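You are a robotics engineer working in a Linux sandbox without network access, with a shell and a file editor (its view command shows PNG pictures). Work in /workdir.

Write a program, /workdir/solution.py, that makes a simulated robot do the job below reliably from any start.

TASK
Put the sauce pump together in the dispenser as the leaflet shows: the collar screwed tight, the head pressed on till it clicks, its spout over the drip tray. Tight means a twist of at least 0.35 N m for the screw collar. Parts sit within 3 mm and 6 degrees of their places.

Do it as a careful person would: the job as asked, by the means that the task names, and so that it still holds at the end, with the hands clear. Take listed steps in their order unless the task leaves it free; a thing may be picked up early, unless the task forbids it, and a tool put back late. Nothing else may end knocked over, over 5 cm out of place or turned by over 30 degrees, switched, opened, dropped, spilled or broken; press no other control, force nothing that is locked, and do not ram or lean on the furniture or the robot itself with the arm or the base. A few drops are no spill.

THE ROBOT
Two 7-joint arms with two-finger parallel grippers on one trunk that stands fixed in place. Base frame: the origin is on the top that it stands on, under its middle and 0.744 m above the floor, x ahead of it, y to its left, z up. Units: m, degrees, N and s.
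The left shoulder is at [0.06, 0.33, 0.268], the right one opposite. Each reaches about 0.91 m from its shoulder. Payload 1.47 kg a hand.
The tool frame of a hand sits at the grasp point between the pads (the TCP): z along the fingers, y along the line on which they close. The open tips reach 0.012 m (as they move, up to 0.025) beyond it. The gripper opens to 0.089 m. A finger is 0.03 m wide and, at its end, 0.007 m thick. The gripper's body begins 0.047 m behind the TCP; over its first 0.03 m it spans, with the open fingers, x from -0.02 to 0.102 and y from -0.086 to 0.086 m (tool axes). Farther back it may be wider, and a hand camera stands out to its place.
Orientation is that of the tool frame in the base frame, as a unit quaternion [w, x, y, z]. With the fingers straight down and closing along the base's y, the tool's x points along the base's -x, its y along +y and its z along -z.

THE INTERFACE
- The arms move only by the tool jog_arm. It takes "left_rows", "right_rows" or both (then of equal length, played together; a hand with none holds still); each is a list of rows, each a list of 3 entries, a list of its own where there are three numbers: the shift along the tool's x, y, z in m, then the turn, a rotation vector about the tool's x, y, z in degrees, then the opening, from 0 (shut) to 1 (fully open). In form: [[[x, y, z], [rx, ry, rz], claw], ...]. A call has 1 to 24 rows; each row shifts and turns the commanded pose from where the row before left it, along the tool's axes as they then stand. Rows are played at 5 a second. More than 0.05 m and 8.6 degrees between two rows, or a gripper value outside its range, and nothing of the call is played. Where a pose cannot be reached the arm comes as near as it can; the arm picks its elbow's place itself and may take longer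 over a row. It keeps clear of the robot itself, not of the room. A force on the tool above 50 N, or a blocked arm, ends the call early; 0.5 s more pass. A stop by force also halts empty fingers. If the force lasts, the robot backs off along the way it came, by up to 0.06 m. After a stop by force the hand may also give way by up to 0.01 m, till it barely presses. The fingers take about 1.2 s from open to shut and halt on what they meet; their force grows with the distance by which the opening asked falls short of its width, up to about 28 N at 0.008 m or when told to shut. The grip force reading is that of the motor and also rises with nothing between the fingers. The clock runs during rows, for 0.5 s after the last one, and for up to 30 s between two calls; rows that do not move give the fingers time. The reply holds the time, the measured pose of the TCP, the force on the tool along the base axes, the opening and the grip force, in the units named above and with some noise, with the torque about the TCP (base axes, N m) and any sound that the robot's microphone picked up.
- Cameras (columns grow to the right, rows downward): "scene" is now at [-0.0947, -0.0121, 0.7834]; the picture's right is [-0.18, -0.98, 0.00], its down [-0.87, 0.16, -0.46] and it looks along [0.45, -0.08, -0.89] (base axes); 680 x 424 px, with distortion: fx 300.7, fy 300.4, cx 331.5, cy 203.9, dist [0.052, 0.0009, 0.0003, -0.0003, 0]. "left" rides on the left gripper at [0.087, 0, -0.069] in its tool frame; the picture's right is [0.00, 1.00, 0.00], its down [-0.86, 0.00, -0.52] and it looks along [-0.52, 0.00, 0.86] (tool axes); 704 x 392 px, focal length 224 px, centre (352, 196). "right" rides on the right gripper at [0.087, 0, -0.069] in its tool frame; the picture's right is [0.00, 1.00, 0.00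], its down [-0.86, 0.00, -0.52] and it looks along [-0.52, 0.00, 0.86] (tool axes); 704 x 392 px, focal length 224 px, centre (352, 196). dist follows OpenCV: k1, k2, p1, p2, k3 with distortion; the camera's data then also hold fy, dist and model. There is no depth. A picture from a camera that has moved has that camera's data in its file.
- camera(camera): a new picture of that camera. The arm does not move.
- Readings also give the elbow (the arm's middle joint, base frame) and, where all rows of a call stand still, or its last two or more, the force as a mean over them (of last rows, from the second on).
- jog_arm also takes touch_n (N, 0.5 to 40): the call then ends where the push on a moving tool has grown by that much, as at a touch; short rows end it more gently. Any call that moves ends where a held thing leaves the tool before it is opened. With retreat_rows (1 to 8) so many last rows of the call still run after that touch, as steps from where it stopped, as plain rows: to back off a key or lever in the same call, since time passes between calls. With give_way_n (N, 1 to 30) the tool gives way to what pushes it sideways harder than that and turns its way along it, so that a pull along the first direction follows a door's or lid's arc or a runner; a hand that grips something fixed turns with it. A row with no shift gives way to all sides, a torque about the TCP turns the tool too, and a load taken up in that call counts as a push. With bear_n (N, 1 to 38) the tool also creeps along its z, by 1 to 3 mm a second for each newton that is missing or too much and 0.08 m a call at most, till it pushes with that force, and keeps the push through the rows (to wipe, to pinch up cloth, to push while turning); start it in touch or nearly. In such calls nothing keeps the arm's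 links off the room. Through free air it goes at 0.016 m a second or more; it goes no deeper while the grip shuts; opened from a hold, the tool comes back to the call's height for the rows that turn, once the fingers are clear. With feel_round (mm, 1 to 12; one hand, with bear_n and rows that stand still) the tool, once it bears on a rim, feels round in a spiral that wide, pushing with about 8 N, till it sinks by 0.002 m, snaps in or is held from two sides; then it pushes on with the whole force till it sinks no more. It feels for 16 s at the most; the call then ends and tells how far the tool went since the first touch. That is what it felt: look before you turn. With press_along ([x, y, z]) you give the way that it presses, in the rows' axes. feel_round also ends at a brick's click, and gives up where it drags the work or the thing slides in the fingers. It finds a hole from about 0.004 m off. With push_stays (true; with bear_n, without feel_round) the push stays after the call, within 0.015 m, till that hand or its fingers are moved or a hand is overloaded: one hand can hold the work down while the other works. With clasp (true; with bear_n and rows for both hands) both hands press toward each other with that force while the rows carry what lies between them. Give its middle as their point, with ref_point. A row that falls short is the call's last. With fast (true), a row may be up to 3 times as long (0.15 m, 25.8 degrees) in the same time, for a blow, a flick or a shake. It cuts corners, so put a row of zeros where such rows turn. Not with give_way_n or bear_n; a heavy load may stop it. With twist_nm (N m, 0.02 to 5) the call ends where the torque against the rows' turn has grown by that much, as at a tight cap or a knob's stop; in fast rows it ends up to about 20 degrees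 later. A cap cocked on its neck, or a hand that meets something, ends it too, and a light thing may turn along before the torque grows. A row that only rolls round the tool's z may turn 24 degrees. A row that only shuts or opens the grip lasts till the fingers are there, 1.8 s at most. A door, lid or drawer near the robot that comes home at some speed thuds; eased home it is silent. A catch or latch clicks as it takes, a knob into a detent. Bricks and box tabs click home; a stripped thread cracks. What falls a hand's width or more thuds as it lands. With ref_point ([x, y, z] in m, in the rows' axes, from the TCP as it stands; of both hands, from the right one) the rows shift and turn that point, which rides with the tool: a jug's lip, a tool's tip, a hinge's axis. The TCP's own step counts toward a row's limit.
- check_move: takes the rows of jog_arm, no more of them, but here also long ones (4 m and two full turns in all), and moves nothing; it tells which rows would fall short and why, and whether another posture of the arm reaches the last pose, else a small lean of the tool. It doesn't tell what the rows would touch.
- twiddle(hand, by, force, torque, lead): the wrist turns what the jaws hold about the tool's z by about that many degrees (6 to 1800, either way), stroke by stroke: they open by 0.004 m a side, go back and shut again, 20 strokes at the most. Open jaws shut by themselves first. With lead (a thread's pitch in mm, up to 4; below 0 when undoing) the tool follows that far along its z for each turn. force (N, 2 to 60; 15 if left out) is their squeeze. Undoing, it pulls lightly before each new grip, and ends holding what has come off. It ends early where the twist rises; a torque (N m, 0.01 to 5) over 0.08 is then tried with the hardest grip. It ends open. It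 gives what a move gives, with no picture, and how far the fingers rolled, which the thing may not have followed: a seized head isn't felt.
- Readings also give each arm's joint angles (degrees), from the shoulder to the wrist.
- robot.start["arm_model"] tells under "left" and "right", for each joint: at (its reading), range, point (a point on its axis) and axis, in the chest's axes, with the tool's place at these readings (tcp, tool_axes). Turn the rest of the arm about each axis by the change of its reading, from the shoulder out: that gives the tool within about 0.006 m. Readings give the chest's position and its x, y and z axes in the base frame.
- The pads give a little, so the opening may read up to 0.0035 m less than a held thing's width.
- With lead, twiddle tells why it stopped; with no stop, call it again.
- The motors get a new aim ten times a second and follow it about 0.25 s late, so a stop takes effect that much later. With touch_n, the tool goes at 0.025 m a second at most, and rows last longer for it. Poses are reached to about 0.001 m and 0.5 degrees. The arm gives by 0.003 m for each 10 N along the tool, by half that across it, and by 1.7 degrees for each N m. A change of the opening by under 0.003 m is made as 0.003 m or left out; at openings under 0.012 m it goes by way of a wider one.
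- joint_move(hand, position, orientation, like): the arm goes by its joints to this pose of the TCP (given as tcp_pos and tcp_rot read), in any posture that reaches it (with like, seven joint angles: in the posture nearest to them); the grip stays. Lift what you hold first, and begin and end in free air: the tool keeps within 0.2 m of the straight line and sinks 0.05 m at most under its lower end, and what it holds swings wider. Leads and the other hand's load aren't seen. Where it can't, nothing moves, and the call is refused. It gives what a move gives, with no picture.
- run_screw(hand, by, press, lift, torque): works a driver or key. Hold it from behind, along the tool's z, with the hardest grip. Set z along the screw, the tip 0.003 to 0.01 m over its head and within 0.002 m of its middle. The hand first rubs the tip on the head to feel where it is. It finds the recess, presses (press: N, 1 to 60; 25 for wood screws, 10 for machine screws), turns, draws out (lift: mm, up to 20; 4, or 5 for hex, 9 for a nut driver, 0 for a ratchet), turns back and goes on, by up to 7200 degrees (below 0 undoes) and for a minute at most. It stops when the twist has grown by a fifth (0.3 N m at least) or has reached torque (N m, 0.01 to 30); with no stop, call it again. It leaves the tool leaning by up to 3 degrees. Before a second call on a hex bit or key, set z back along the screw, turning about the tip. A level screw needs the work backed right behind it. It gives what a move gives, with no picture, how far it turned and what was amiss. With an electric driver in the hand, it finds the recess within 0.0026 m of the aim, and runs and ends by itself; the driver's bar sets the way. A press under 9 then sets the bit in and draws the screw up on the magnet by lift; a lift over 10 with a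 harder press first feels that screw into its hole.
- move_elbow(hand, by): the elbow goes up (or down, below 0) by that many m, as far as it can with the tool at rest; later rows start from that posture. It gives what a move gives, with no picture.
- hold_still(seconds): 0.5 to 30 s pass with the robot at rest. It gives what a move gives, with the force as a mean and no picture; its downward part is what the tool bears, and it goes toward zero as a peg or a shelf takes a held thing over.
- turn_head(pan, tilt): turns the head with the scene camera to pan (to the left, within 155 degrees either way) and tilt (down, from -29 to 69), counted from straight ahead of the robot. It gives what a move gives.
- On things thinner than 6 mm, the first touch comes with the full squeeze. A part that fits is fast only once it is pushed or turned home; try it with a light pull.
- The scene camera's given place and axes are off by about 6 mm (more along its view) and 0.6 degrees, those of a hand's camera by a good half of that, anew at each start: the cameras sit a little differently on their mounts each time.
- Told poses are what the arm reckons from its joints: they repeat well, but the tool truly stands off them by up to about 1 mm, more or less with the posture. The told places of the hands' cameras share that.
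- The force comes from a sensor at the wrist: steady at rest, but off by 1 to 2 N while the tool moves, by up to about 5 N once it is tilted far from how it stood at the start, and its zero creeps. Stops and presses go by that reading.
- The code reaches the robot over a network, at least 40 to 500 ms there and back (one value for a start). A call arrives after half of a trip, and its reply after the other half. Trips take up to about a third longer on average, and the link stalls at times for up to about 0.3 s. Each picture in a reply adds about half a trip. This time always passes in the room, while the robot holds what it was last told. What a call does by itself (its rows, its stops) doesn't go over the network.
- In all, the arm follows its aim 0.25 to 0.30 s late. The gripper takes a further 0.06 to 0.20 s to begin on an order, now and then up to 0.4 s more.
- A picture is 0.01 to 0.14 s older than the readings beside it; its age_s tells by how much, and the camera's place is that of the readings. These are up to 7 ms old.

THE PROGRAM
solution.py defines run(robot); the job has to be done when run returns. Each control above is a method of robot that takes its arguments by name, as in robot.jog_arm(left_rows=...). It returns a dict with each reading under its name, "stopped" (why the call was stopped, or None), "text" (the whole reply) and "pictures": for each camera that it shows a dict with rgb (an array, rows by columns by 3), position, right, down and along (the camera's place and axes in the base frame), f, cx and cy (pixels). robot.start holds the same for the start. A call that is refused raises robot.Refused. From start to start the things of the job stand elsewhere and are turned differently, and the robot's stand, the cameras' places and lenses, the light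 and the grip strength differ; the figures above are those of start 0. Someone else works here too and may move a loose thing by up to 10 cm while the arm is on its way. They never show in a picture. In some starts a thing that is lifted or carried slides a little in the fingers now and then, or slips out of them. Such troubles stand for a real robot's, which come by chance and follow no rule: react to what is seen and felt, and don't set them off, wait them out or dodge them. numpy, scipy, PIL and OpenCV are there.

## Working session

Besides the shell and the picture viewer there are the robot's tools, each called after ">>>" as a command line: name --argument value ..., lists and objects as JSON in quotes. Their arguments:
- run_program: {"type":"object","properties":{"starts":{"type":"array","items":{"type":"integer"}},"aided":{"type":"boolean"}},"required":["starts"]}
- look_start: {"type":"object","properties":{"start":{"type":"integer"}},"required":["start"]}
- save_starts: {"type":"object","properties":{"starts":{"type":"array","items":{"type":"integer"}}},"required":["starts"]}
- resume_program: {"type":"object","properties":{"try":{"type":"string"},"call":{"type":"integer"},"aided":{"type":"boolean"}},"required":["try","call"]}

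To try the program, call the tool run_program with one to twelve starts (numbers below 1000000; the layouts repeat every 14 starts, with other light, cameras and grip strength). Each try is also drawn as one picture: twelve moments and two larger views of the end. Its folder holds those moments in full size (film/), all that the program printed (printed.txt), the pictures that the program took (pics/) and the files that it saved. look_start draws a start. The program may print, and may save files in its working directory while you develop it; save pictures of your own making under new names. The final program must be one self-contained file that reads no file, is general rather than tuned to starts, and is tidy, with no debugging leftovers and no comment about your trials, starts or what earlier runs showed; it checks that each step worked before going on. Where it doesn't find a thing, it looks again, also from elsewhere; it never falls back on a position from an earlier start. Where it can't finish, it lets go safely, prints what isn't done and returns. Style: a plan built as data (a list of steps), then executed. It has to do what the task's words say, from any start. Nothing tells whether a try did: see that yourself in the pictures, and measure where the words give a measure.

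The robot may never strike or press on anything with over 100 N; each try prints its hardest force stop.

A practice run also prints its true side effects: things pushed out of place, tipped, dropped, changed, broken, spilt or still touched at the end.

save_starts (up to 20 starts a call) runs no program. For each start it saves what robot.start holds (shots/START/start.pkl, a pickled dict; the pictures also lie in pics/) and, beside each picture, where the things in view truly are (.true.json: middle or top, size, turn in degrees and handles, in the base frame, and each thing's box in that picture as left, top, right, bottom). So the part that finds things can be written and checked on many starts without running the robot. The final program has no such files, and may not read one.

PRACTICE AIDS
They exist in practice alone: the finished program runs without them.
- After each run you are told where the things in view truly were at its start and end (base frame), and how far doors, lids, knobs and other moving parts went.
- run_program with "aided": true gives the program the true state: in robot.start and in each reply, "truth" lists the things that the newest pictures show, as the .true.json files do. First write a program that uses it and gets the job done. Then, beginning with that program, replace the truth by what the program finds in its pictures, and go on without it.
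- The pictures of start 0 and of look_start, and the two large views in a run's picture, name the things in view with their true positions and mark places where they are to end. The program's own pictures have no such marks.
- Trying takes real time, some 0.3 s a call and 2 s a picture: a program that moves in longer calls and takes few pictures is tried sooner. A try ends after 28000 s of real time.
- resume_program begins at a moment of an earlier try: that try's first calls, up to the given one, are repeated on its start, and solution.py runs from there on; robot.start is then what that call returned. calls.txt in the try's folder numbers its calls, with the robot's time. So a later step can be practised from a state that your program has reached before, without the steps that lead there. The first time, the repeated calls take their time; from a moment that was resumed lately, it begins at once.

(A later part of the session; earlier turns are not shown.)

```bash
cd /workdir && cat src/40_body.py
```

```text
# ---------------------------------------------------------------- the robot's body

# Capsules in mm.  Links: (link, end, end, radius) of the right arm stretched upward.
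LINKS = (
    (0, (0, 0, 10), (0, 0, 150), 48), (0, (-50, 0, 45), (-85, 0, 45), 25),
    (1, (0, 0, 160), (0, -8, 240), 47), (1, (0, -22, 268), (0, 35, 268), 52),
    (2, (0, 78, 268), (0, 78, 375), 48), (2, (0, 60, 385), (0, 0, 390), 48),
    (2, (0, 0, 400), (0, 0, 450), 46), (3, (0, 0, 450), (52, 30, 550), 46),
    (3, (52, 35, 561), (52, -15, 561), 46), (4, (52, -58, 561), (0, -50, 615), 44),
    (4, (-15, -50, 630), (-25, 5, 640), 46), (4, (-25, 0, 640), (-25, 0, 745), 46),
    (5, (-25, -10, 760), (-25, -55, 820), 32), (5, (-25, -55, 830), (-25, -50, 903), 38),
    (6, (-25, -20, 903), (-25, 20, 903), 44), (6, (-25, 0, 903), (-101, 0, 905), 45),
    (6, (-101, 0, 895), (-101, 0, 965), 44))
# The gripper with its camera, in the tool frame.
GRIPPER = (
    ((0, 0, -170), (0, 0, -150), 40), ((0, 48, -165), (0, 48, -165), 12),
    ((0, -48, -165), (0, -48, -165), 12), ((0, -14, -125), (0, 14, -125), 40),
    ((0, -22, -92), (0, 22, -92), 31), ((0, -30, -67), (0, 30, -67), 23),
    ((-36, 0, -92), (-36, 0, -108), 20), ((88, -4, -80), (88, 4, -80), 19),
    ((35, 0, -122), (80, 0, -87), 9))
MAST = (((0, 0, 10), (0, 0, 65), 50), ((35, 0, 120), (-70, 0, 120), 35),
        ((-10, 0, 130), (-150, 0, 740), 25))
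HEAD_BALL = (-0.14, 0, 0.78, 0.12)
TOOL = 7
LINK_MARGIN, GRIPPER_MARGIN, FINGER_MARGIN = 0.012, 0.006, 0.0005
ELBOW_SWINGS = (0, -30, 30, -60, 60)


def capsule(one, other, radius):
    """Balls (x, y, z, radius in m) that fill a capsule given in mm."""
    count = int(np.ceil(np.linalg.norm(np.subtract(one, other)) / (0.8 * radius))) + 1
    return np.c_[np.linspace(one, other, count), np.full(count, radius)] / 1000


def finger_balls(width):
    """Balls that fill both fingers and their linkage, in the tool frame."""
    y, z = 500 * width, 1000 * fingertip(width)
    plate = grid(np.linspace(-11, 11, 4), [y + 4], np.linspace(z - 36, z - 4, 5), [4]) / 1000
    back = grid((-6, 6), [y + 8], (z - 24, z - 33), [7]) / 1000
    knuckles = np.linspace((0, y + 12, z - 48, 14), (0, y + 30, z - 78, 14), 4) / 1000
    one = np.vstack([plate, back, knuckles, (0, y / 2000 + 0.035, -0.08, 0.014)])
    return np.vstack([one, one * (1, -1, 1, 1)])


def filling(shape):
    """Balls that fill a part, in its own frame."""
    balls = []
    for solid in shape.solids:
        low, high = solid.corners.min(0), solid.corners.max(0)
        radius = (high - low).min() / 2
        counts = np.ceil((high - low) / radius - 1.01).astype(int)
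        balls.append(grid(*map(np.linspace, low + radius, high - radius, counts), [radius]))
    return np.vstack(balls)


def gaps(balls, others):
    """For each ball, the gap to the nearest of the others."""
    a, b = balls[..., :3].astype(np.float32), others[..., :3].astype(np.float32)
    square = a @ np.swapaxes(-2 * b, -1, -2)
    square += (a * a).sum(-1)[..., None] + 1e-6
    square += (b * b).sum(-1)[..., None, :]
    distance = np.sqrt(square, out=square)
    distance -= others[..., None, :, 3]
    return distance.min(-1) - balls[..., 3]


MAST_BALLS = np.vstack([capsule(*entry) for entry in MAST])
GRIPPER_BALLS = np.vstack([capsule(*entry) for entry in GRIPPER])


class Arm:
    """Kinematics and bulk of one arm.  Postures are rows of seven joint angles."""

    def __init__(self, model, chest):
        self.limits = np.array(model["range"], float)
        self.axes, self.points, undo = [], [], np.eye(4)
        for axis, point, angle in zip(unit(np.array(model["axis"])), model["point"] + chest,
                                      model["at"]):
            self.axes.append(undo[:3, :3] @ axis)
            self.points.append(carry(undo, point[None])[0])
            undo = undo @ shift(point) @ turn(axis, -angle) @ shift(-point)
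        self.axes, self.points = np.array(self.axes), np.array(self.points)
        axes = Rotation.from_matrix(np.transpose(model["tool_axes"])).as_matrix()
        self.stretched = undo @ frame(axes, model["tcp"] + chest)
        self.base = self.points[0] * (1, 1, 0)
        mirror = (1, -np.sign(self.base[1]), 1, 1)
        capsules = [capsule(*entry[1:]) * mirror + np.r_[self.base, 0] for entry in LINKS]
        self.link_balls = np.vstack(capsules)
        self.link_of = np.repeat([entry[0] for entry in LINKS], [len(c) for c in capsules])
        self.column = np.vstack([capsule((0, 0, 10), (0, 0, 240), 50), (0, 0, 0.28, 0.068)])
        self.column[:, :3] += self.base

    def frames(self, postures):
        """How each link has moved from the stretched posture; last, the tool's pose."""
        frames = [np.broadcast_to(np.eye(4), postures.shape[:-1] + (4, 4))]
        for joint, (axis, point) in enumerate(zip(self.axes, self.points)):
            motion = turn(axis, postures[..., joint])
            motion[..., :3, 3] = point - motion[..., :3, :3] @ point
            frames.append(frames[-1] @ motion)
        frames[TOOL] = frames[TOOL] @ self.stretched
        return np.stack(frames, -3)

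    def tool(self, postures):
        return self.frames(postures)[..., TOOL, :, :]

    def balls(self, postures, width, load=np.zeros((0, 4))):
        """The arm's balls in each posture, and each ball's link and safety margin."""
        groups = (self.link_balls, GRIPPER_BALLS, finger_balls(width), load)
        balls = np.vstack(groups)
        links = np.r_[self.link_of, [TOOL] * (len(balls) - len(self.link_of))]
        margins = np.repeat((LINK_MARGIN, GRIPPER_MARGIN, FINGER_MARGIN, 0), list(map(len, groups)))
        frames = self.frames(postures)
        placed = np.tile(balls, postures.shape[:-1] + (1, 1))
        for link in range(1, TOOL + 1):
            placed[..., links == link, :3] = carry(frames[..., link, :, :], balls[links == link, :3])
        return placed, links, margins

    def solve(self, goals, postures, freedom=np.ones(7), rounds=8):
        """Postures near the given ones that put the tool at the goals, and which are usable."""
        for _ in range(rounds):
            frames = self.frames(postures)
            tool, rotations = frames[:, TOOL], frames[:, :TOOL, :3, :3]
            axes = np.einsum("njab,jb->nja", rotations, self.axes)
            points = np.einsum("njab,jb->nja", rotations, self.points) + frames[:, :TOOL, :3, 3]
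            slope = np.concatenate([np.cross(axes, tool[:, None, :3, 3] - points), 0.2 * axes], 2)
            slope *= freedom[:, None]
            turned = Rotation.from_matrix(goals[:, :3, :3] @ tool[:, :3, :3].transpose(0, 2, 1))
            error = np.c_[goals[:, :3, 3] - tool[:, :3, 3], 0.2 * turned.as_rotvec()]
            miss = np.linalg.norm(error, axis=1)
            damping = (1e-5 + 0.1 * miss ** 2)[:, None, None] * np.eye(6)
            step = slope @ np.linalg.solve(slope.transpose(0, 2, 1) @ slope + damping, error[..., None])
            postures = postures + np.degrees(step[..., 0]) * freedom
        return postures, miss < 5e-4

    def postures(self, goals, swings=ELBOW_SWINGS):
        """Elbow-up postures for the goals, one for each swing, and the goal each one is for."""
        which = np.repeat(np.arange(len(goals)), len(swings))
        goals, swing = goals[which], np.tile(swings, len(goals))
        wrist = goals[:, :3, 3] - 0.2465 * goals[:, :3, 2] - self.base
        reach, way = np.hypot(wrist[:, 0], wrist[:, 1]), self.axes[0, 2]
        shoulder = np.interp(reach, (0.15, 0.7), (-45, 45))
        elbow = np.interp(reach, (0.15, 0.7), (150, 55))
        seeds = np.c_[way * (heading(wrist) + swing), shoulder, -way * swing, elbow, 0 * swing,
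                      180 - shoulder - elbow, 0 * swing]
        roll = heading((inverse(self.tool(seeds)) @ goals)[:, :3, 0])
        seeds[:, 6] = roll * (self.axes[6] @ self.stretched[:3, 2])
        postures, reached = self.solve(goals, seeds, np.array([1, 1, 0.05, 1, 1, 1, 1]), 16)
        postures = wrap(postures)
        usable = reached & np.isfinite(self.strain(postures))
        return postures[usable], which[usable]

    def strain(self, postures):
        """The cost of awkward postures; infinite near a joint's end, stretched or wrist-locked."""
        room = np.minimum(postures - self.limits[:, 0], self.limits[:, 1] - postures).min(-1)
        room = np.minimum.reduce([room - 14, postures[..., 3] - 30, abs(postures[..., 5]) - 10])
        cost = np.exp(-np.maximum(room, 0) / 12) + (abs(postures[..., [2, 4]]).sum(-1) / 120) ** 2
        return np.where(room > 0, cost, np.inf)
```

```bash
cd /workdir && cat src/60_motion.py
```

```text
# ---------------------------------------------------------------- moving the hands

ROUTE_MARGIN = 0.02
JOINT_LEVERS = np.array([1, 1, 0.7, 0.7, 0.5, 0.4, 0.2])  # how much each joint sweeps


def sweep(one, other):
    return np.linalg.norm((one - other) * JOINT_LEVERS, axis=-1)


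def between(one, other, step):
    return np.linspace(one, other, int(np.ceil(sweep(one, other) / step)) + 1)


def upright_postures(rolls):
    """A lattice of postures with the tool pointing down."""
    base, shoulder, elbow, roll = grid(span(-160, 160, 20), span(-50, 30, 20), span(50, 130, 20), rolls).T
    wrist = 180 - shoulder - elbow
    return np.c_[base, shoulder, 0 * base, elbow, 0 * base, wrist, roll][wrist < 150]


class Hand(Arm):
    """One arm with its gripper and camera."""

    def __init__(self, rig, name):
        start = rig.reply
        super().__init__(start["arm_model"][name], np.array(start["chest position"]))
        self.rig, self.name = rig, name
        self.claw = min(1.0, self.width / FULL_OPENING)
        self.load = None  # the part that is held, in the tool frame
        self.errand = None  # the errand on which it was taken
        self.grip = 0.0  # the opening at which it was gripped
        self.perch = self.pose[:3, 3]  # where the hand last was in free air
        self.mount = Mount(inverse(self.pose) @ told_pose(start["pictures"][name]))
        self.shunned = []  # postures that the arm could not be brought to
        self.lookouts = np.zeros((0, 7))  # postures for looking at the counter

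    def reading(self, key):
        return np.array(self.rig.reply[f"{self.name}_{key}"], float)

    @property
    def posture(self):
        return self.reading("joint angles")

    @property
    def width(self):
        return float(self.reading("gripper_width"))

    @property
    def pose(self):
        rotation = Rotation.from_quat(np.roll(self.reading("tcp_rot"), -1))
        return frame(rotation.as_matrix(), self.reading("tcp_pos"))

    @property
    def bulk(self):
        return self.balls(self.posture, self.width)[0]

    @property
    def other(self):
        return next(hand for hand in self.rig.hands if hand is not self)

    def room_to_spare(self, postures, width, load=None, level=None, alone=False):
        """For each posture and ball, the gap beyond its margin to the nearest obstacle.

        Given a level, the hand has to stay that far above the counter.  Alone, the other
        arm is taken to have made way.
        """
        room = self.rig.room
        carried = filling(load.shape) if load else np.zeros((0, 4))
        if load:
            carried[:, :3] = carry(load.pose, carried[:, :3])
        balls, links, margins = self.balls(postures, width, carried)
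        gap = room.distance(balls[..., :3]) - balls[..., 3]
        height = balls[..., 2] - balls[..., 3] - room.top
        if level is None:
            height[:, margins <= FINGER_MARGIN] = 1
        height[:, links > 3] -= level or 0
        robot = np.vstack([MAST_BALLS, HEAD_BALL, self.other.column if alone else self.other.bulk])
        robot[robot[:, 2] > 0.2, 3] += 0.012  # the robot itself refuses to come nearer
        gap = np.minimum.reduce([gap, height, gaps(balls, robot)])
        for far, near in ((links == TOOL, links <= 3), ((links > 4) & (links < TOOL), links <= 2)):
            gap[:, far] = np.minimum(gap[:, far], gaps(balls[:, far], balls[:, near]))
        return (gap - margins)[:, links > 0]

    def cost(self, postures, width, **conditions):
        """How awkward and how cramped postures are; infinite where they would touch."""
        spare = self.room_to_spare(postures, width, alone=True, **conditions)
        cramp = np.sqrt(np.exp(-np.maximum(spare, 0) / 0.005).sum(1))
        cost = self.strain(postures) + cramp + 5 * self.misgiving(postures)
        return np.where(spare.min(1) > 0, cost, np.inf)

    def misgiving(self, postures):
        """How near postures are to those that have failed."""
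        return sum((np.exp(-sweep(postures, failed) / 15) for failed in self.shunned),
                   np.zeros(len(postures)))

    def approaches(self, poses, lift, width):
        """For each tool pose, the cost of coming down the lift to it, and the posture to start in."""
        postures, which = self.postures(poses)
        costs = np.zeros(len(which))
        for share in (0, 0.2, 0.5, 1):
            if len(which):
                postures, reached = self.solve(shift(share * lift) @ poses[which], postures, rounds=5)
                costs += np.where(reached, self.cost(postures, width), np.inf) / 4
                postures, which, costs = (a[np.isfinite(costs)] for a in (postures, which, costs))
        best, starts = np.full(len(poses), np.inf), np.zeros((len(poses), 7))
        order = np.argsort(-costs)
        best[which[order]], starts[which[order]] = costs[order], postures[order]
        return best, starts

    def route(self, goal):
        """Postures that lead to the goal with straight, free ways between them."""
        ends = np.array([self.posture, goal])
        level = 0.07 if self.load else self.rig.room.clutter

        def spare(postures):
            return self.room_to_spare(postures, self.width, self.load, level).min(1)

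        def free(postures):
            allowed = at_ends - 0.003 + 0.0004 * sweep(postures[:, None], ends)
            return spare(postures) >= np.minimum(allowed.min(1), ROUTE_MARGIN)

        def passable(one, other):
            return free(between(one, other, 2)).all()

        at_ends = spare(ends)
        if passable(*ends):
            return [goal]
        steps = grid((-.08, 0, .08), (-.08, 0, .08), (0.03, 0.1, 0.2))
        nearby = [self.solve(shift(steps) @ self.tool(end), np.tile(end, (len(steps), 1)))[0]
                  for end in ends]
        nodes = np.vstack([*nearby, upright_postures(np.r_[ends[:, 6], -120, 0, 120])])
        nodes = nodes[np.isfinite(self.strain(nodes)) & (self.misgiving(nodes) < 0.5)]
        nodes = np.vstack([ends, nodes[free(nodes)]])
        lengths = sweep(nodes[:, None], nodes) + 5
        close = lengths <= np.sort(lengths)[:, min(30, len(nodes) - 1), None]
        close[:2] = True
        lengths *= close | close.T
        proven = set()
        for _ in range(400):
            total, before = dijkstra(lengths ** 1.3, indices=1, return_predecessors=True)
            if not np.isfinite(total[0]):
                break
            path = [0]
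            while path[-1] != 1:
                path.append(before[path[-1]])
            for a, b in set(zip(path, path[1:])) - proven:
                if not passable(nodes[a], nodes[b]):
                    lengths[a, b] = lengths[b, a] = 0
                    break
                proven.add((a, b))
            else:
                for k in reversed(range(1, len(path) - 1)):
                    if passable(nodes[path[k - 1]], nodes[path[k + 1]]):
                        del path[k]
                return nodes[path[1:]]
        raise Setback(f"there is no free way for the {self.name} arm")

    def act(self, control, **arguments):
        """Works a control; tells why it stopped early, if it did, and notices a lost load."""
        stopped = self.rig.call(control, **arguments)
        if control == "joint_move":
            self.perch = self.pose[:3, 3]
        if self.load and ("left the tool" in (stopped or "") or self.width < 0.6 * self.grip - 0.002):
            lost, self.load = self.load.moved(self.pose), None
            self.rig.room.lost[lost.shape] = lost.middle
            log("   lost at", lost.middle, stopped, self.width)  #dbg
            raise Setback(f"the {lost.shape.name} has slipped out of the fingers")
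        return stopped

    def back_off(self):
        """Goes back up to where the hand last was in free air."""
        way = self.perch - self.pose[:3, 3]
        if way[2] > 0.008:
            self.glide(shift(way if np.linalg.norm(way[:2]) > 0.015 else way * Z) @ self.pose)

    def travel(self, goal):
        """Goes to a posture through free air."""
        self.back_off()
        for corner in self.route(goal):
            for posture in between(self.posture, corner, 40)[1:]:
                pose = self.tool(posture)
                quaternion = np.roll(Rotation.from_matrix(pose[:3, :3]).as_quat(), 1)
                stopped = self.act("joint_move", hand=self.name, position=pose[:3, 3].tolist(),
                                   orientation=quaternion.tolist(), like=posture.tolist())
                log("   travel", self.name, posture.round(), (self.posture - posture).round(1), stopped)  #dbg
                if stopped:
                    self.shunned.append(posture)
                    raise Setback(f"the {self.name} arm was stopped on its way: {stopped}")

    def make_way(self, postures, width):
        """Moves aside, if need be, for the other arm to go through the given postures."""
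        other = self.other
        self.back_off()
        way = np.vstack([between(a, b, 15) for a, b in zip([other.posture, *postures], postures)])
        ends = np.vstack(other.balls(postures, width)[0])
        taken = np.vstack([*other.balls(way, width)[0], ends, ends - (0, 0, 0.06, 0)])
        taken = taken[np.unique(np.rint(taken / 0.03), axis=0, return_index=True)[1]]
        options = np.vstack([self.posture, upright_postures([np.clip(self.posture[6], -140, 140)])])
        options = options[np.r_[True, np.isfinite(self.strain(options[1:]))]]
        balls, links, _ = self.balls(options, self.width)
        apart = np.array([gaps(entry[links > 0], taken) for entry in balls])
        spare = self.room_to_spare(options, self.width, level=0.25).min(1)
        cost = np.exp(-np.maximum(apart, -0.02) / 0.025).sum(1) + 0.01 * sweep(options, self.posture)
        cost[1:] += np.where(spare[1:] > ROUTE_MARGIN, 0.5, np.inf)
        tried = set()
        for choice in np.argsort(cost):
            if choice == 0:
                return
            if options[choice, 0] // 60 not in tried:
                tried.add(options[choice, 0] // 60)
                try:
                    return self.travel(options[choice])
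                except Setback as setback:
                    print(f"Parking the {self.name} arm: {setback}.")

    def visit(self, *postures):
        """Goes to the first of the postures, once the other arm has made way for all of them."""
        self.back_off()
        self.other.make_way(np.array(postures), self.width)
        self.travel(postures[0])

    def play(self, motions, **stops):
        """Moves the tool by steps given in its own frame; tells why it stopped early, if it did."""
        rows = [[motion[:3, 3].tolist(),
                 Rotation.from_matrix(motion[:3, :3]).as_rotvec(degrees=True).tolist(), self.claw]
                for motion in motions]
        for first in range(0, len(rows), 24):
            stopped = self.act("jog_arm", **{f"{self.name}_rows": rows[first:first + 24]}, **stops)
            if stopped:
                return stopped
        return None

    def glide(self, goal, pace=0.025, **stops):
        """Moves the tool in a straight line, by pace a row; tells why it stopped early, if it did."""
        motion = inverse(self.pose) @ goal
        step = np.r_[motion[:3, 3], Rotation.from_matrix(motion[:3, :3]).as_rotvec()]
        count = int(max(np.linalg.norm(step[:3]) / pace, np.linalg.norm(step[3:]) / 0.1)) + 1
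        poses = [twist(step * k / count) for k in range(count + 1)]
        stopped = self.play([inverse(a) @ b for a, b in zip(poses, poses[1:])], **stops)
        log("   glide", (step[:3] * 1000).round(1), "off", ((self.pose - goal)[:3, 3] * 1000).round(1), Rotation.from_matrix(self.pose[:3, :3] @ goal[:3, :3].T).as_rotvec(degrees=True).round(1), "F", self.reading("force"), "q", self.posture.round(), (stopped or "")[:60], self.rig.reply.get("heard", ""))  #dbg
        return stopped

    def rise(self, height, pace=0.025):
        return self.glide(shift(height * Z) @ self.pose, pace)

    def open_to(self, width):
        """Sets the opening, letting go of any load; at none the fingers grip."""
        self.claw, self.load = min(1.0, width / FULL_OPENING), None
        self.play([np.eye(4)])

    def blinds(self, posture):
        """The balls of the robot that may block the hand's camera in a posture."""
        balls = np.vstack([MAST_BALLS, self.other.bulk, self.balls(posture, self.width)[0]])
        balls[:, 3] += np.where(balls[:, 3] > 0.005, 0.006, 0.0007)
        eye = (self.tool(posture) @ self.mount.pose)[:3, 3]
        return balls[np.linalg.norm(balls[:, :3] - eye, axis=1) > 0.045]

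    def look(self):
        """A picture from the hand's camera, once the arm is at rest."""
        self.play([np.eye(4)])
        reply = self.rig.robot.camera(camera=self.name)
        view = View(reply["pictures"][self.name], self.pose, self.mount, self.blinds(self.posture),
                    self.width)
        record(self, view, reply)  #dbg
        return view


class Rig:
    """The robot, its last reply, and what it has learnt of the room."""

    def __init__(self, robot):
        self.robot, self.reply = robot, robot.start
        self.hands = [Hand(self, name) for name in ("left", "right")]
        self.room = None
        self.clicked = False  # whether something was heard to snap home

    def call(self, control, **arguments):
        """Works a control; tells why it stopped early, if it did."""
        try:
            self.reply = getattr(self.robot, control)(**arguments)
        except self.robot.Refused as refusal:
            return f"refused: {refusal}"
        if self.reply.get("heard"): log("   HEARD", self.reply["heard"])  #dbg
        self.clicked |= any(sound in str(self.reply.get("heard")) for sound in ("snap", "click"))
        return self.reply["stopped"]

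    def overview(self):
        """A picture from the scene camera."""
        picture = self.robot.camera(camera="scene")["pictures"]["scene"]
        balls = np.vstack([MAST_BALLS[MAST_BALLS[:, 2] < 0.6], *(hand.bulk for hand in self.hands)])
        return View(picture, told_pose(picture), Mount(np.eye(4)), balls + (0, 0, 0, 0.008))
```

```bash
cd /workdir && cat src/80_handling.py src/85_pump.py
```

```text
# ---------------------------------------------------------------- handling the parts

TOUCH = 4  # N


def carried(hand):
    return hand.load.moved(hand.pose)


def bring(hand, pose, pace=0.025, **stops):
    """Moves the held part in a straight line to a pose; tells why it stopped early, if it did."""
    return hand.glide(pose @ inverse(hand.load.pose), pace, **stops)


def size_up(hand, errand, views):
    """Takes a closer look at the part, and gives the pose in which to grasp it."""
    room, shape = hand.rig.room, errand.thing.shape
    views.append(hand.look())
    if not review(room, views, shape):
        room.lost[shape] = room.loose.pop(shape).middle
        raise Setback(f"the {shape.name} is not where it was")
    thing = room.loose[shape]
    if np.linalg.norm(thing.corners - errand.thing.corners, axis=1).max() > 0.012:
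        raise Setback(f"the {shape.name} has moved")
    return thing.pose @ errand.grasp


def pick_up(errand):
    """Goes to the part, checks on it twice on the way down, grips it and lifts it."""
    hand, part = errand.hand, PARTS[errand.thing.shape]
    room, views = hand.rig.room, []
    room.loose[part.shape] = errand.thing
    hand.back_off()
    hand.open_to(part.opening)
    hand.visit(errand.departure, errand.arrival)
    grasp = size_up(hand, errand, views)
    hand.glide(shift(errand.lift * (part.depth + 0.015) / LIFT) @ grasp)
    grasp = size_up(hand, errand, views)
    hand.glide(shift(errand.lift * (part.depth + 0.004) / LIFT) @ grasp)
    hand.glide(grasp, touch_n=TOUCH)
    if hand.pose[2, 3] > grasp[2, 3] + 0.003:
        hand.shunned.append(errand.departure)
        raise Setback(f"the fingers met something on their way to the {part.shape.name}")
    hand.open_to(0)
    log("   gripped", part.shape.name, hand.width, hand.reading("grasp_force"), hand.reading("force"))  #dbg
    if abs(hand.width - part.width) > 0.004:
        hand.open_to(part.opening)
        hand.shunned.append(errand.departure)
        raise Setback(f"the fingers did not close on the {part.shape.name}")
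    load = room.loose.pop(part.shape).moved(inverse(hand.pose))
    hand.load = load.moved(shift(-(load.middle @ Y) * Y))
    hand.errand, hand.grip = errand, hand.width
    TAG[0] = "grip " + part.shape.name; hand.look()  #dbg
    bring(hand, shift(0.012 * unit(errand.lift)) @ carried(hand).pose, 0.006)
    bring(hand, shift(errand.lift * 0.88) @ carried(hand).pose)


def let_go(hand):
    """Opens the fingers and draws them back up, clear of the part."""
    hand.open_to(PARTS[hand.load.shape].opening)
    hand.back_off()


def set_down(hand, place):
    """Puts the held part on the counter at the place below it."""
    room = hand.rig.room
    bring(hand, shift(0.012 * Z) @ place)
    bring(hand, shift(-0.01 * Z) @ place, 0.003, touch_n=TOUCH)
    room.loose[hand.load.shape] = settled(room, carried(hand))
    let_go(hand)


def fetch(rig, part):
    """Brings the part, upright, over the dispenser; gives the hand that holds it."""
    room = rig.room
    for _ in range(3):
        if part.shape not in room.loose:
            survey(rig, {part.shape}, room.lost.get(part.shape, room.dispenser.middle), 0.1, [])
        thing = room.loose[part.shape]
        direct = errand_to_pump(rig, part, thing)
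        errand = direct or errand_to_relay(rig, part, thing)
        if errand is None:
            raise Setback(f"no hand can take the {part.shape.name} where it lies")
        log("errand", part.shape.name, errand.hand.name, bool(direct), round(errand.cost, 1), errand.departure.round(), errand.arrival.round())  #dbg
        TAG[0] = "pick " + part.shape.name  #dbg
        pick_up(errand)
        errand.hand.travel(errand.arrival)
        if direct:
            return errand.hand
        set_down(errand.hand, errand.place)
    raise Setback(f"the {part.shape.name} cannot be brought to the dispenser")
# ---------------------------------------------------------------- working at the pump

NUDGES = np.vstack([IN_PLACE, circle(0, 0.0012, 4), carry(turn(Z, 45), circle(0, 0.0024, 4))])
PUSH_STEP, HARDEST_PUSH = 0.002, 42  # m, N
PITCH = 0.003
SNUG, TIGHT = 0.3, 0.55  # N m
HOVER = 0.05
LEEWAY = 0.0035  # how high a part may seem to stand when it is home
SHOWING = {BARREL: Shape("barrel", BARREL.solids[2:], BARREL.rims),
           PLUNGER: Shape("plunger", PLUNGER.solids[1:])}
# The parts that show only down the bore: circles (height, radius), the first bright, the rest dull.
GLEAMS = {BALL: ((.0615, .003), (.056, .0068)), SPRING: ((.105, .0096), (.105, .0076), (.105, .0114))}
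LEAST_GLEAM = 0.15


def over_pump(room, height, spins=SPINS, aside=0.0):
    """Tool poses that point down at a height over the dispenser's plate."""
    return room.dispenser.pose @ shift(height * Z) @ DOWN @ turn(Z, spins) @ shift(-aside * X)


def take_stance(rig, poses, lift, width):
    """Brings the hand that is best placed to the top of the lift over one of the poses."""
    options = []
    for hand in rig.hands:
        costs, postures = hand.approaches(poses, lift * Z, width)
        costs += 0.02 * sweep(postures, hand.posture)
        options.append((costs.min(), hand, postures[costs.argmin()]))
    cost, hand, posture = min(options, key=lambda option: option[0])
    if not np.isfinite(cost):
        raise Setback("no hand can get over the pump")
    hand.back_off()
    hand.open_to(width)
    hand.visit(posture)
    return hand


def sight_dispenser(room, view, *screens):
    """Fits the dispenser to a close view, so that it stands right for the hand in this posture."""
    for screen in (*screens, *room.pump):
        view.cover(screen, 0.001)
    before = room.dispenser  #dbg
    room.dispenser = align(room.dispenser, [view], slack(.002, .002, .001, rz=0.3))
    log("   dispenser", ((room.dispenser.middle - before.middle) * 1000).round(1), support(room.dispenser, [view]))  #dbg
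    view.uncover()


def regard(hand):
    """Finds out from a picture how the part now sits in the fingers, and where the dispenser is."""
    TAG[0] = "hand " + hand.load.shape.name  #dbg
    view = hand.look()
    thing = carried(hand)
    log("   in hand", wrong(thing, hand.pose), hand.width)  #dbg
    sight_dispenser(hand.rig.room, view, thing)


def foot_height(hand):
    """How high over the dispenser's plate the held part's foot is."""
    return hand.rig.room.dispenser.local(carried(hand).pose[:3, 3])[2]


def on_axis(room, pose, height):
    """The pose, moved onto the pump's axis at a height."""
    return frame(pose[:3, :3], carry(room.dispenser.pose, height * Z[None])[0])


def lowest_foot(hand, part):
    """How low the part's foot can go before the fingertips near what is under them."""
    tips = carry(hand.pose, fingers(round(hand.width, 3)).corners)
    room_below = hand.rig.room.dispenser.local(tips)[:, 2].min() - part.ledge - 0.002
    return foot_height(hand) - room_below


def sink(hand, start, goal):
    """Lowers the held part from a pose till its foot is at the goal or rests; yields where it scrapes."""
    plate, zero = hand.rig.room.dispenser.pose[2, 3], hand.reading("force")

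    def at(height):
        return shift((plate + height - start[2, 3]) * Z) @ start

    for _ in range(10):
        stopped = bring(hand, at(max(goal, foot_height(hand) - 0.04)), touch_n=TOUCH)
        sideways = (hand.reading("force") - zero) * (1, 1, 0)
        if foot_height(hand) < goal + 0.0015 or (stopped and np.linalg.norm(sideways) < 1.5):
            return
        if stopped:
            start = shift(0.0007 * unit(sideways)) @ start
            bring(hand, at(foot_height(hand)))


def lower_in(hand, part):
    """Lowers the part along the pump's axis till it rests, nudging it if it catches on a rim."""
    for nudge in NUDGES:
        above = shift(nudge) @ on_axis(hand.rig.room, hand.errand.place, part.entry + 0.004)
        bring(hand, above, 0.015)
        goal = max(lowest_foot(hand, part), part.seat - 0.002)
        sink(hand, above, goal)
        log("   lowered to", round(foot_height(hand), 4), "of", goal, part.engaged)  #dbg
        if foot_height(hand) < max(part.engaged, goal + 0.0015):
            return
        bring(hand, shift(0.004 * Z) @ carried(hand).pose)
    raise Setback(f"the {part.shape.name} does not go in")


def push_down(hand, part, way):
    """Pushes the part down that way to its seat, in small steps; then eases off."""
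    rig, start, zero, down = hand.rig, hand.pose[2, 3], hand.reading("force")[2], -hand.pose[2, :3]
    asked = gone = 0.0
    while asked < way + 0.045:
        stopped = hand.play([shift(PUSH_STEP * down)])
        asked, before, gone = asked + PUSH_STEP, gone, start - hand.pose[2, 3]
        log("   push", round(asked, 4), round(gone, 4), "of", round(way, 4), hand.reading("force"), rig.reply.get("heard"), stopped)  #dbg
        if stopped:
            return
        halted = gone > way - 0.002 and gone - before < 0.3 * PUSH_STEP
        home = rig.clicked if part.shape is HEAD else halted
        if home or gone > way + 0.003 or hand.reading("force")[2] - zero > HARDEST_PUSH:
            break
    hand.play([shift((gone - asked) / 2 * down)] * 2)


def gleam(room, view, circles):
    """How much brighter the view shows a good arc of the first circle in the bore than the others."""
    brightness = np.log(view.tone.mean(2) + 0.02)
    offsets = patch(0.0015, 0.0005)[:, None]
    bright, *dull = (view.read(brightness, carry(room.dispenser.pose, circle(*ring)) + offsets)[0]
                     for ring in circles)
    return np.quantile(bright - np.max(dull, axis=0), 0.75, axis=1).max()


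def seen_on_pump(room, part, views):
    """The pose in the dispenser in which the views show the part, if they do."""
    if part.shape in GLEAMS:
        contrast = gleam(room, views[-1], GLEAMS[part.shape])
        log("   inspect", part.shape.name, round(contrast, 2), wrong(part.seated(room)))  #dbg
        return shift(part.seat * Z) if contrast > LEAST_GLEAM else None
    yaws = span(0, 358, 2) if part.shape is HEAD else [0]
    things = [Thing(SHOWING.get(part.shape, part.shape), part.seated(room).pose @ turn(Z, yaw))
              for yaw in yaws]
    thing, score = search(things, views, span(-0.003, 0.016, 0.0005)[:, None] * Z, likeness)
    log("   inspect", part.shape.name, round(score, 2), fmt(inverse(part.seated(room).pose) @ thing.pose), wrong(Thing(part.shape, thing.pose)))  #dbg
    return inverse(room.dispenser.pose) @ thing.pose if score > 0.9 * BELIEF[part.shape] else None


def inspect(rig, part):
    """Looks, from up to three sides, whether and how the part sits on the pump."""
    room, views = rig.room, []
    TAG[0] = "check " + part.shape.name  #dbg
    if part.shape in GLEAMS:
        poses = over_pump(room, 0.175, aside=0.087)  # the camera looks straight down the bore
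    else:
        poses = over_pump(room, part.seat + part.shape.height + 0.06)
    for _ in range(3):
        hand = take_stance(rig, poses, 0.01, 0.06)
        views.append(hand.look())
        sight_dispenser(room, views[-1])
        pose = seen_on_pump(room, part, views)
        if pose is not None:
            room.fitted[part.shape] = pose
            return
        poses = poses[poses[:, :3, 0] @ hand.pose[:3, 0] < 0.75]
    if room.fitted.pop(part.shape, None) is not None:
        room.lost[part.shape] = room.dispenser.middle


def proud(room, part):
    """How far the part stands above its seat."""
    return room.fitted[part.shape][2, 3] - part.seat


def put_in(rig, part):
    """Fetches the part and lowers it into or onto the pump; a push fit is pushed home."""
    hand = fetch(rig, part)
    regard(hand)
    rig.clicked = False
    lower_in(hand, part)
    if part.shape in (PLUNGER, HEAD):
        push_down(hand, part, foot_height(hand) - part.seat)
    rig.room.fitted[part.shape] = shift(foot_height(hand) * Z)
    let_go(hand)


def grasp_on_pump(hand, height, depth):
    """Comes straight down over the pump till the tool is at a height; the last depth by touch."""
    room = hand.rig.room
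    TAG[0] = "over pump"  #dbg
    sight_dispenser(room, hand.look())
    upright = turn(Z, heading(-hand.pose[:3, 0])) @ DOWN
    hand.glide(on_axis(room, upright, height + depth))
    hand.glide(on_axis(room, upright, height), touch_n=TOUCH)
    if room.dispenser.local(hand.pose[:3, 3])[2] > height + 0.004:
        raise Setback("the fingers met something over the pump")


def press_home(rig, part):
    """Presses the part down to its seat with the tips of the shut fingers."""
    room = rig.room
    home = part.seat + part.shape.height + fingertip(0)
    above = home + max(proud(room, part), 0) + 0.003
    hand = take_stance(rig, over_pump(room, above), HOVER, 0)
    grasp_on_pump(hand, above, 0.008)
    push_down(hand, part, room.dispenser.local(hand.pose[:3, 3])[2] - home)
    hand.back_off()


def aim_spout(rig):
    """Turns the head on the pump till its spout is over the middle of the drip tray."""
    room, part = rig.room, PARTS[HEAD]
    askew = heading(room.fitted[HEAD][:3, 0])
    height = part.seat + HEAD.height - part.depth + fingertip(part.width)
    spins = np.array([-20, 0, 20, 160, 180, 200]) - askew
    hand = take_stance(rig, over_pump(room, height, spins), HOVER, part.opening)
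    grasp_on_pump(hand, height, part.depth + 0.004)
    hand.open_to(0)
    count = int(abs(askew) / 4) + 1
    hand.play([turn(Z, askew / count)] * count, twist_nm=SNUG)
    hand.open_to(part.opening)
    hand.back_off()


def longest_stroke(hand, poses, width):
    """The postures above the longest run of the poses through which the wrist alone can roll."""
    costs, postures = hand.approaches(poses, HOVER * Z, width)
    usable = np.isfinite(costs) & (abs(postures[:, 6]) < 105)
    best = run = []
    for k in 2 * list(range(len(poses))):
        joined = run and usable[k] and sweep(postures[k], run[-1]) < 8
        run = run + [postures[k]] if joined else [postures[k]] * int(usable[k])
        best = max(best, run, key=len)
    return best


def twist_on(hand):
    """Turns the gripped collar on in small steps; tells whether it has become tight."""
    for _ in range(12):
        hand.play([turn(Z, 1.5)])
        log("   twist", hand.reading("ft_torque"))  #dbg
        if hand.reading("ft_torque")[2] > TIGHT:
            return True
    return False


def screw(hand, stroke, limit):
    """Turns the collar in strokes till the twist rises; tells how far it turned. Ends gripping."""
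    rows, turned = int(abs(stroke) / 5), 0.0
    while True:
        hand.open_to(0)
        start = heading(hand.pose[:3, 0])
        stopped = hand.play([shift(PITCH * stroke / rows / 360 * Z) @ turn(Z, stroke / rows)] * rows,
                            twist_nm=SNUG if stroke > 0 else 3 * TIGHT)
        rolled = wrap(start - heading(hand.pose[:3, 0]) - stroke / 2) + stroke / 2
        turned += abs(rolled)
        log("   turned", round(turned), hand.rig.room.dispenser.local(hand.pose[:3, 3]), hand.posture.round(), hand.reading("force"), hand.reading("ft_torque"), stopped, hand.rig.reply.get("heard"))  #dbg
        if (stopped and stroke > 0 and twist_on(hand)) or turned > limit:
            return turned
        hand.open_to(PARTS[COLLAR].opening)
        hand.play([turn(Z, -rolled / 12)] * 12)


def tighten(rig, part):
    """Screws the collar down till it takes the twist that is asked, and checks that it sits low."""
    room = rig.room
    way = max(proud(room, part), 0)
    height = part.seat + COLLAR.height - part.depth + fingertip(part.width)
    strokes = [(longest_stroke(hand, over_pump(room, height), part.opening), hand) for hand in rig.hands]
    strokes = [(postures, hand) for postures, hand in strokes if len(postures) > 2]
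    if not strokes:
        raise Setback("no hand has room to turn the collar")
    postures, hand = max(strokes, key=lambda entry: min(len(entry[0]), 9)
                         - 0.02 * sweep(entry[0][0], entry[1].posture))
    stroke = SPINS[1] * (len(postures) - 1)
    log("   stroke", hand.name, stroke)  #dbg
    hand.back_off()
    hand.open_to(part.opening)
    hand.visit(*postures)
    grasp_on_pump(hand, height + way, part.depth + 0.004)
    needed = 360 * way / PITCH
    turned = screw(hand, stroke, needed + 450)
    tight = hand.reading("ft_torque")[2] > 0.8 * TIGHT
    cocked = tight and turned < needed - 450
    if cocked:
        screw(hand, -max(min(stroke, turned), 15), turned + 45)
    hand.open_to(part.opening)
    hand.back_off()
    inspect(rig, part)
    if cocked or not tight or COLLAR not in room.fitted or proud(room, part) > LEEWAY:
        raise Setback("the collar has not come down tight")
```

```bash
cd /workdir && cat src/90_plan.py src/72_finding.py
```

```text
# ---------------------------------------------------------------- the steps

ATTEMPTS = 6
GLANCES = (0, -30, 30, -60, 60)
CLEARANCE = 0.1


def find_furniture(rig):
    """Finds the dispenser, the leaflet and the stand, turning the head and raising the hands if need be."""
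    pan, tilt = rig.robot.start["head pan, tilt"]
    for glance in GLANCES:
        if glance:
            rig.call("turn_head", pan=float(np.clip(pan + glance, -150, 150)), tilt=tilt)
            for hand in rig.hands:
                hand.rise(float(np.clip(0.5 - hand.pose[2, 3], 0, 0.05)))
        view = rig.overview()
        dispenser, score = find_dispenser(view)
        if score > 0.34:
            room = Room(dispenser, [hand.base for hand in rig.hands])
            room.leaflet, leaflet_score = find_leaflet(room, [view])
            room.stand, stand_score = find_stand(room, [view])
            log("furniture", score, leaflet_score, stand_score)  #dbg
            if min(leaflet_score, stand_score) > FURNITURE_BELIEF:
                rig.room = room
                return plan_lookouts(rig)
    raise Setback("the dispenser, the leaflet and the stand do not all show")


def calibrate_cameras(rig):
    room = rig.room
    TAG[0] = "survey"  #dbg
    room.views = [view for hand in rig.hands for view in calibrate(hand)]
    if support(room.dispenser, room.views)[0] < 0.35:
        raise Setback("the hand cameras do not agree on the dispenser")
    leaflet, leaflet_score = refit(room.leaflet, room.views, pallor)
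    stand, stand_score = refit(room.stand, room.views)
    log("furniture", leaflet_score, stand_score)  #dbg
    room.leaflet = leaflet if leaflet_score > FURNITURE_BELIEF else room.leaflet
    room.stand = stand if stand_score > FURNITURE_BELIEF else room.stand


def find_parts(rig):
    """Looks for all parts; any that do not show now are looked for again when their turn comes."""
    room = rig.room
    try:
        survey(rig, set(PARTS) - set(room.loose), room.dispenser.middle, 0.3, room.views)
    except Setback as setback:
        print(f"So far, {setback}.")
    for t in room.loose.values(): log("found", t.shape.name, wrong(t))  #dbg


def fit(rig, part):
    """Puts the part on the pump, unless it is there already, and sees that it is."""
    room, shape = rig.room, part.shape
    lost_here = shape in room.lost and np.hypot(*room.dispenser.local(room.lost[shape])[:2]) < 0.03
    if shape not in room.loose and (shape in room.fitted or lost_here):
        inspect(rig, part)
    if shape not in room.fitted:
        put_in(rig, part)
        inspect(rig, part)
    if shape not in room.fitted:
        raise Setback(f"the {shape.name} does not show on the pump")


def seat(rig, part):
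    """Fits the part, and presses it down if it stands too high or has not clicked."""
    room, shape = rig.room, part.shape
    fit(rig, part)
    if shape is not RING and (proud(room, part) > LEEWAY or (shape is HEAD and not rig.clicked)):
        press_home(rig, part)
        inspect(rig, part)
    if shape not in room.fitted or proud(room, part) > LEEWAY:
        raise Setback(f"the {shape.name} is not home")


def point_spout(rig):
    room = rig.room
    for _ in range(3):
        if HEAD not in room.fitted:
            seat(rig, PARTS[HEAD])
        if abs(heading(room.fitted[HEAD][:3, 0])) < 3.5:
            return
        aim_spout(rig)
        inspect(rig, PARTS[HEAD])
    raise Setback("the spout is not over the drip tray")


def stand_clear(rig):
    """Takes any hand that is near the pump to the nearest lookout well away from it."""
    top = carry(rig.room.dispenser.pose, 0.19 * Z[None])
    for hand in rig.hands:
        hand.back_off()
        if np.linalg.norm(hand.pose[:3, 3] - top) < CLEARANCE + 0.025:
            away = hand.lookouts[np.linalg.norm(hand.tool(hand.lookouts)[:, :3, 3] - top, axis=1) > 0.2]
            hand.visit(away[np.argmin(sweep(away, hand.posture) + 100 * hand.misgiving(away))])


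def recover(rig):
    """After a setback, puts what is held back where it came from and lifts the hands."""
    for hand in rig.hands:
        try:
            if hand.load:
                hand.travel(hand.errand.departure)
                set_down(hand, hand.errand.thing.pose)
            hand.back_off()
        except Setback as setback:
            print(f"Putting it back: {setback}.")
        if hand.load:
            put_down_here(hand)


def put_down_here(hand):
    """Lowers the held part straight down till it rests on something, and lets go of it there."""
    room, thing = hand.rig.room, carried(hand)
    try:
        bring(hand, shift((room.top - thing.corners[:, 2].min()) * Z) @ thing.pose, 0.005, touch_n=TOUCH)
        room.lost[thing.shape] = carried(hand).middle
        let_go(hand)
    except Setback as setback:
        print(f"Putting it down: {setback}.")


@dataclass(frozen=True)
class Step:
    """A piece of the job.  Its action checks its own result and raises Setback if that is wanting."""
    text: str
    action: callable
    arguments: tuple = ()


PLAN = [
    Step("find the dispenser", find_furniture),
    Step("calibrate the hand cameras", calibrate_cameras),
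    Step("find the parts", find_parts),
    Step("put the barrel into the dispenser's neck", seat, (PARTS[BARREL],)),
    Step("drop the ball into the barrel", fit, (PARTS[BALL],)),
    Step("put the spring into the barrel", fit, (PARTS[SPRING],)),
    Step("push the plunger into the barrel", seat, (PARTS[PLUNGER],)),
    Step("set the collar on the neck", fit, (PARTS[COLLAR],)),
    Step("screw the collar tight", tighten, (PARTS[COLLAR],)),
    Step("slide the portion ring onto the stem", seat, (PARTS[RING],)),
    Step("press the head on till it clicks", seat, (PARTS[HEAD],)),
    Step("point the spout over the drip tray", point_spout),
    Step("take the hands clear", stand_clear),
]


def carry_out(rig, step):
    """Tries a step till it has worked; tells whether it has."""
    for _ in range(ATTEMPTS):
        try:
            step.action(rig, *step.arguments)
            return True
        except Setback as setback:
            print(f"Trying to {step.text}: {setback}.")
            if rig.room:
                recover(rig)
    return False


def run(robot):
    keep_start(robot)  #dbg
    rig = Rig(robot)
    for number, step in enumerate(PLAN):
        if not carry_out(rig, step):
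            print("Not done: " + "; ".join(left.text for left in PLAN[number:]) + ".")
            return
        log("DONE", step.text, "t=%.0f" % rig.reply["time"]); keep_state(rig, number)  #dbg
    print("The pump is put together.")
# ---------------------------------------------------------------- finding the parts

TILE = 0.03
CAP = Shape("head without its spout", HEAD.solids[:2])
# The least likeness that is believed; the parts that are surest to tell come first.
BELIEF = {RING: .27, HEAD: .25, COLLAR: .33, BARREL: .28, PLUNGER: .29, SPRING: .42, BALL: .45}
# How far each part may lean when it is not upright and at rest.
FALLEN = {HEAD: (82, 180), RING: (90,), COLLAR: (90, 180), BARREL: (86.3, 180), PLUNGER: (97.7,),
          SPRING: (90,), BALL: ()}


def likeness(thing, views, offsets=IN_PLACE):
    """How well the views bear out a part, shifted by each offset."""
    if thing.shape in (BALL, SPRING):
        return sparkle(thing, views, offsets, 0.8)
    edges = support(thing, views, offsets, 0.6)
    if thing.shape in (RING, HEAD, CAP):
        return edges * np.minimum(verdure(thing, views, offsets) / 0.5, 1)
    return edges


def facing(views, point, count=4):
    """The views that show a place best."""
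    def distance(view):
        return np.linalg.norm(point - view.eye)

    views = sorted((view for view in views if view.shows(point + patch(0.015, 0.015)).sum() > 2),
                   key=distance)
    return [view for view in views[:count] if distance(view) < min(0.52, distance(views[0]) + 0.12)]


def in_plain_sight(thing, views, distance):
    """Whether one of the views shows nearly all of the thing from no farther than the distance."""
    return any(np.linalg.norm(thing.middle - view.eye) < distance
               and view.shows(view.outline(thing)[0]).mean() > 0.75 for view in views)


def stirred_tiles(room, views, height):
    """The tiles of the counter over which the views agree on something at a height, surest first."""
    cells = room.cells(0.006, border=0.02) + (height + 0.003) * Z
    votes = np.zeros((2, len(cells)))
    for view in views:
        reach = min(0.015 * view.focal[0] / (view.eye[2] - cells[0, 2]), 30)
        stir, shown = view.read(view.stir(reach), cells)
        weight = shown * sharpness(np.linalg.norm(cells - view.eye, axis=1))
        votes += [weight * stir, weight]
    votes = votes[0] / (votes[1] + 0.1) - 0.4
    tiles, which = np.unique(np.rint(cells[votes > 0, :2] / TILE), axis=0, return_inverse=True)
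    tiles = tiles[np.argsort(-np.bincount(which.ravel(), votes[votes > 0] ** 2))]
    return np.c_[tiles * TILE, np.full(len(tiles), room.top)]


def settled(room, thing):
    """The part set down on the floor under it."""
    return thing.moved(shift((room.floor(thing.middle) - thing.corners[:, 2].min()) * Z))


def swivelled(thing, axis, angles):
    """The thing turned by each angle about an axis through its middle."""
    return [thing.moved(shift(thing.middle) @ turn(axis, angle) @ shift(-thing.middle))
            for angle in angles]


def pinned(room, thing, views, reach=0.004):
    """A part fitted to the views from near its pose, and its likeness."""
    views = facing(views, thing.middle + thing.shape.height / 2 * Z)
    turns = [0] if lean(thing.pose) < 5 and thing.shape is not HEAD else span(-12, 12, 4)
    for step in (reach / 4, 0.0004):
        things = [settled(room, turned) for turned in swivelled(thing, Z, turns)]
        thing, _ = search(things, views, patch(4 * step, step), likeness)
        turns = turns[::2] / 4 if len(turns) > 1 else turns
    if thing.shape not in (BALL, SPRING):
        thing = align(thing, views, slack(.001, .001, .0003, rz=2), reaches=(2, 1.5, 1.5))
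    return thing, likeness(thing, views)[0]


def resting(shape, slope):
    """A part about the origin that leans by slope; the head, for a start, without its spout."""
    model = CAP if shape is HEAD else shape
    return Thing(model, turn(Y, slope) @ shift(-model.height / 2 * Z))


def spotted(room, shape, slope, views, tiles):
    """The best pose on the tiles for a part that leans by slope, and its likeness."""
    headings = range(0, 180 if shape in (RING, SPRING) else 360, 15) if slope % 180 else [0]
    found = [(None, 0)]
    for tile in tiles:
        thing = settled(room, resting(shape, slope).moved(shift(tile)))
        near = facing(views, thing.middle + np.ptp(thing.corners[:, 2]) / 2 * Z, 3)
        found.append(search(swivelled(thing, Z, headings), near, patch(TILE / 2, 0.003), likeness))
    found.sort(key=lambda entry: -entry[1])
    for k, (thing, score) in enumerate(found[:3]):
        if score > 0.5 * BELIEF[shape]:
            if shape is HEAD:
                spouts = swivelled(Thing(HEAD, thing.pose), thing.pose[:3, 2], range(0, 360, 5))
                thing, _ = search(spouts, facing(views, thing.middle), patch(0.002, 0.002))
            found[k] = pinned(room, thing, views)
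    return max(found[:3], key=lambda entry: entry[1])


def sought(room, shape, slopes, views):
    """The best pose anywhere in the views for a part at one of the slopes, and its likeness."""
    found = [(None, 0)]
    for slope in slopes:
        tiles = stirred_tiles(room, views, np.ptp(resting(shape, slope).corners[:, 2]) - 0.003)
        found.append(spotted(room, shape, slope, views, tiles[:12] if slope else tiles))
    thing, score = max(found, key=lambda entry: entry[1])
    if score > BELIEF[shape] and 0 in slopes:
        for slope in FALLEN[shape]:
            other, rival = spotted(room, shape, slope, views, [thing.middle])
            if rival > 1.1 * score:
                thing, score = other, rival
    return thing, score


def blank_out(room, views, spared):
    """Blanks out in the views all that is known, but for the spared parts."""
    for view in views:
        view.uncover()
        for thing in [*room.things, Thing(FITTINGS, room.dispenser.pose)]:
            if thing.shape not in spared:
                view.cover(thing)


def recognise(room, views, shapes):
    """Searches the views for those parts: gives the ones that are sure, and guesses at the rest."""
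    blank_out(room, views, shapes)
    sure, guesses = {}, {}
    for fallen, shape in itertools.product((False, True), BELIEF):
        if shape in shapes and shape not in sure:
            thing, score = sought(room, shape, FALLEN[shape] if fallen else [0], views)
            log("   sought", shape.name, thing and int(lean(thing.pose)), round(score, 2), thing and thing.middle)  #dbg
            if score > BELIEF[shape] and in_plain_sight(thing, views, 0.32 * (score / BELIEF[shape]) ** 0.5):
                sure[shape] = thing
                for view in views:
                    view.cover(thing)
            elif score > 0.75 * BELIEF[shape]:
                guesses.setdefault(shape, thing)
    return sure, [thing for shape, thing in guesses.items() if shape not in sure]


def review(room, views, target):
    """Brings the parts near new views up to date; tells whether the target part was seen."""
    doubted = set()
    for shape, thing in room.loose.items():
        blank_out(room, views, [shape])
        if shape is target or in_plain_sight(thing, views[-1:], 0.3):
            fitted, score = pinned(room, thing, views)
            log("   review", shape.name, round(score, 2), ((fitted.middle - thing.middle) * 1000).round(1), wrong(fitted))  #dbg
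            if score < 0.9 * BELIEF[shape]:
                doubted.add(shape)
            elif shape is target:
                room.loose[shape] = fitted
    for shape, thing in recognise(room, views[-1:], doubted)[0].items():
        if np.linalg.norm(thing.middle - room.loose[shape].middle) < 0.15:
            room.loose[shape] = thing
            doubted.remove(shape)
    return target not in doubted
```

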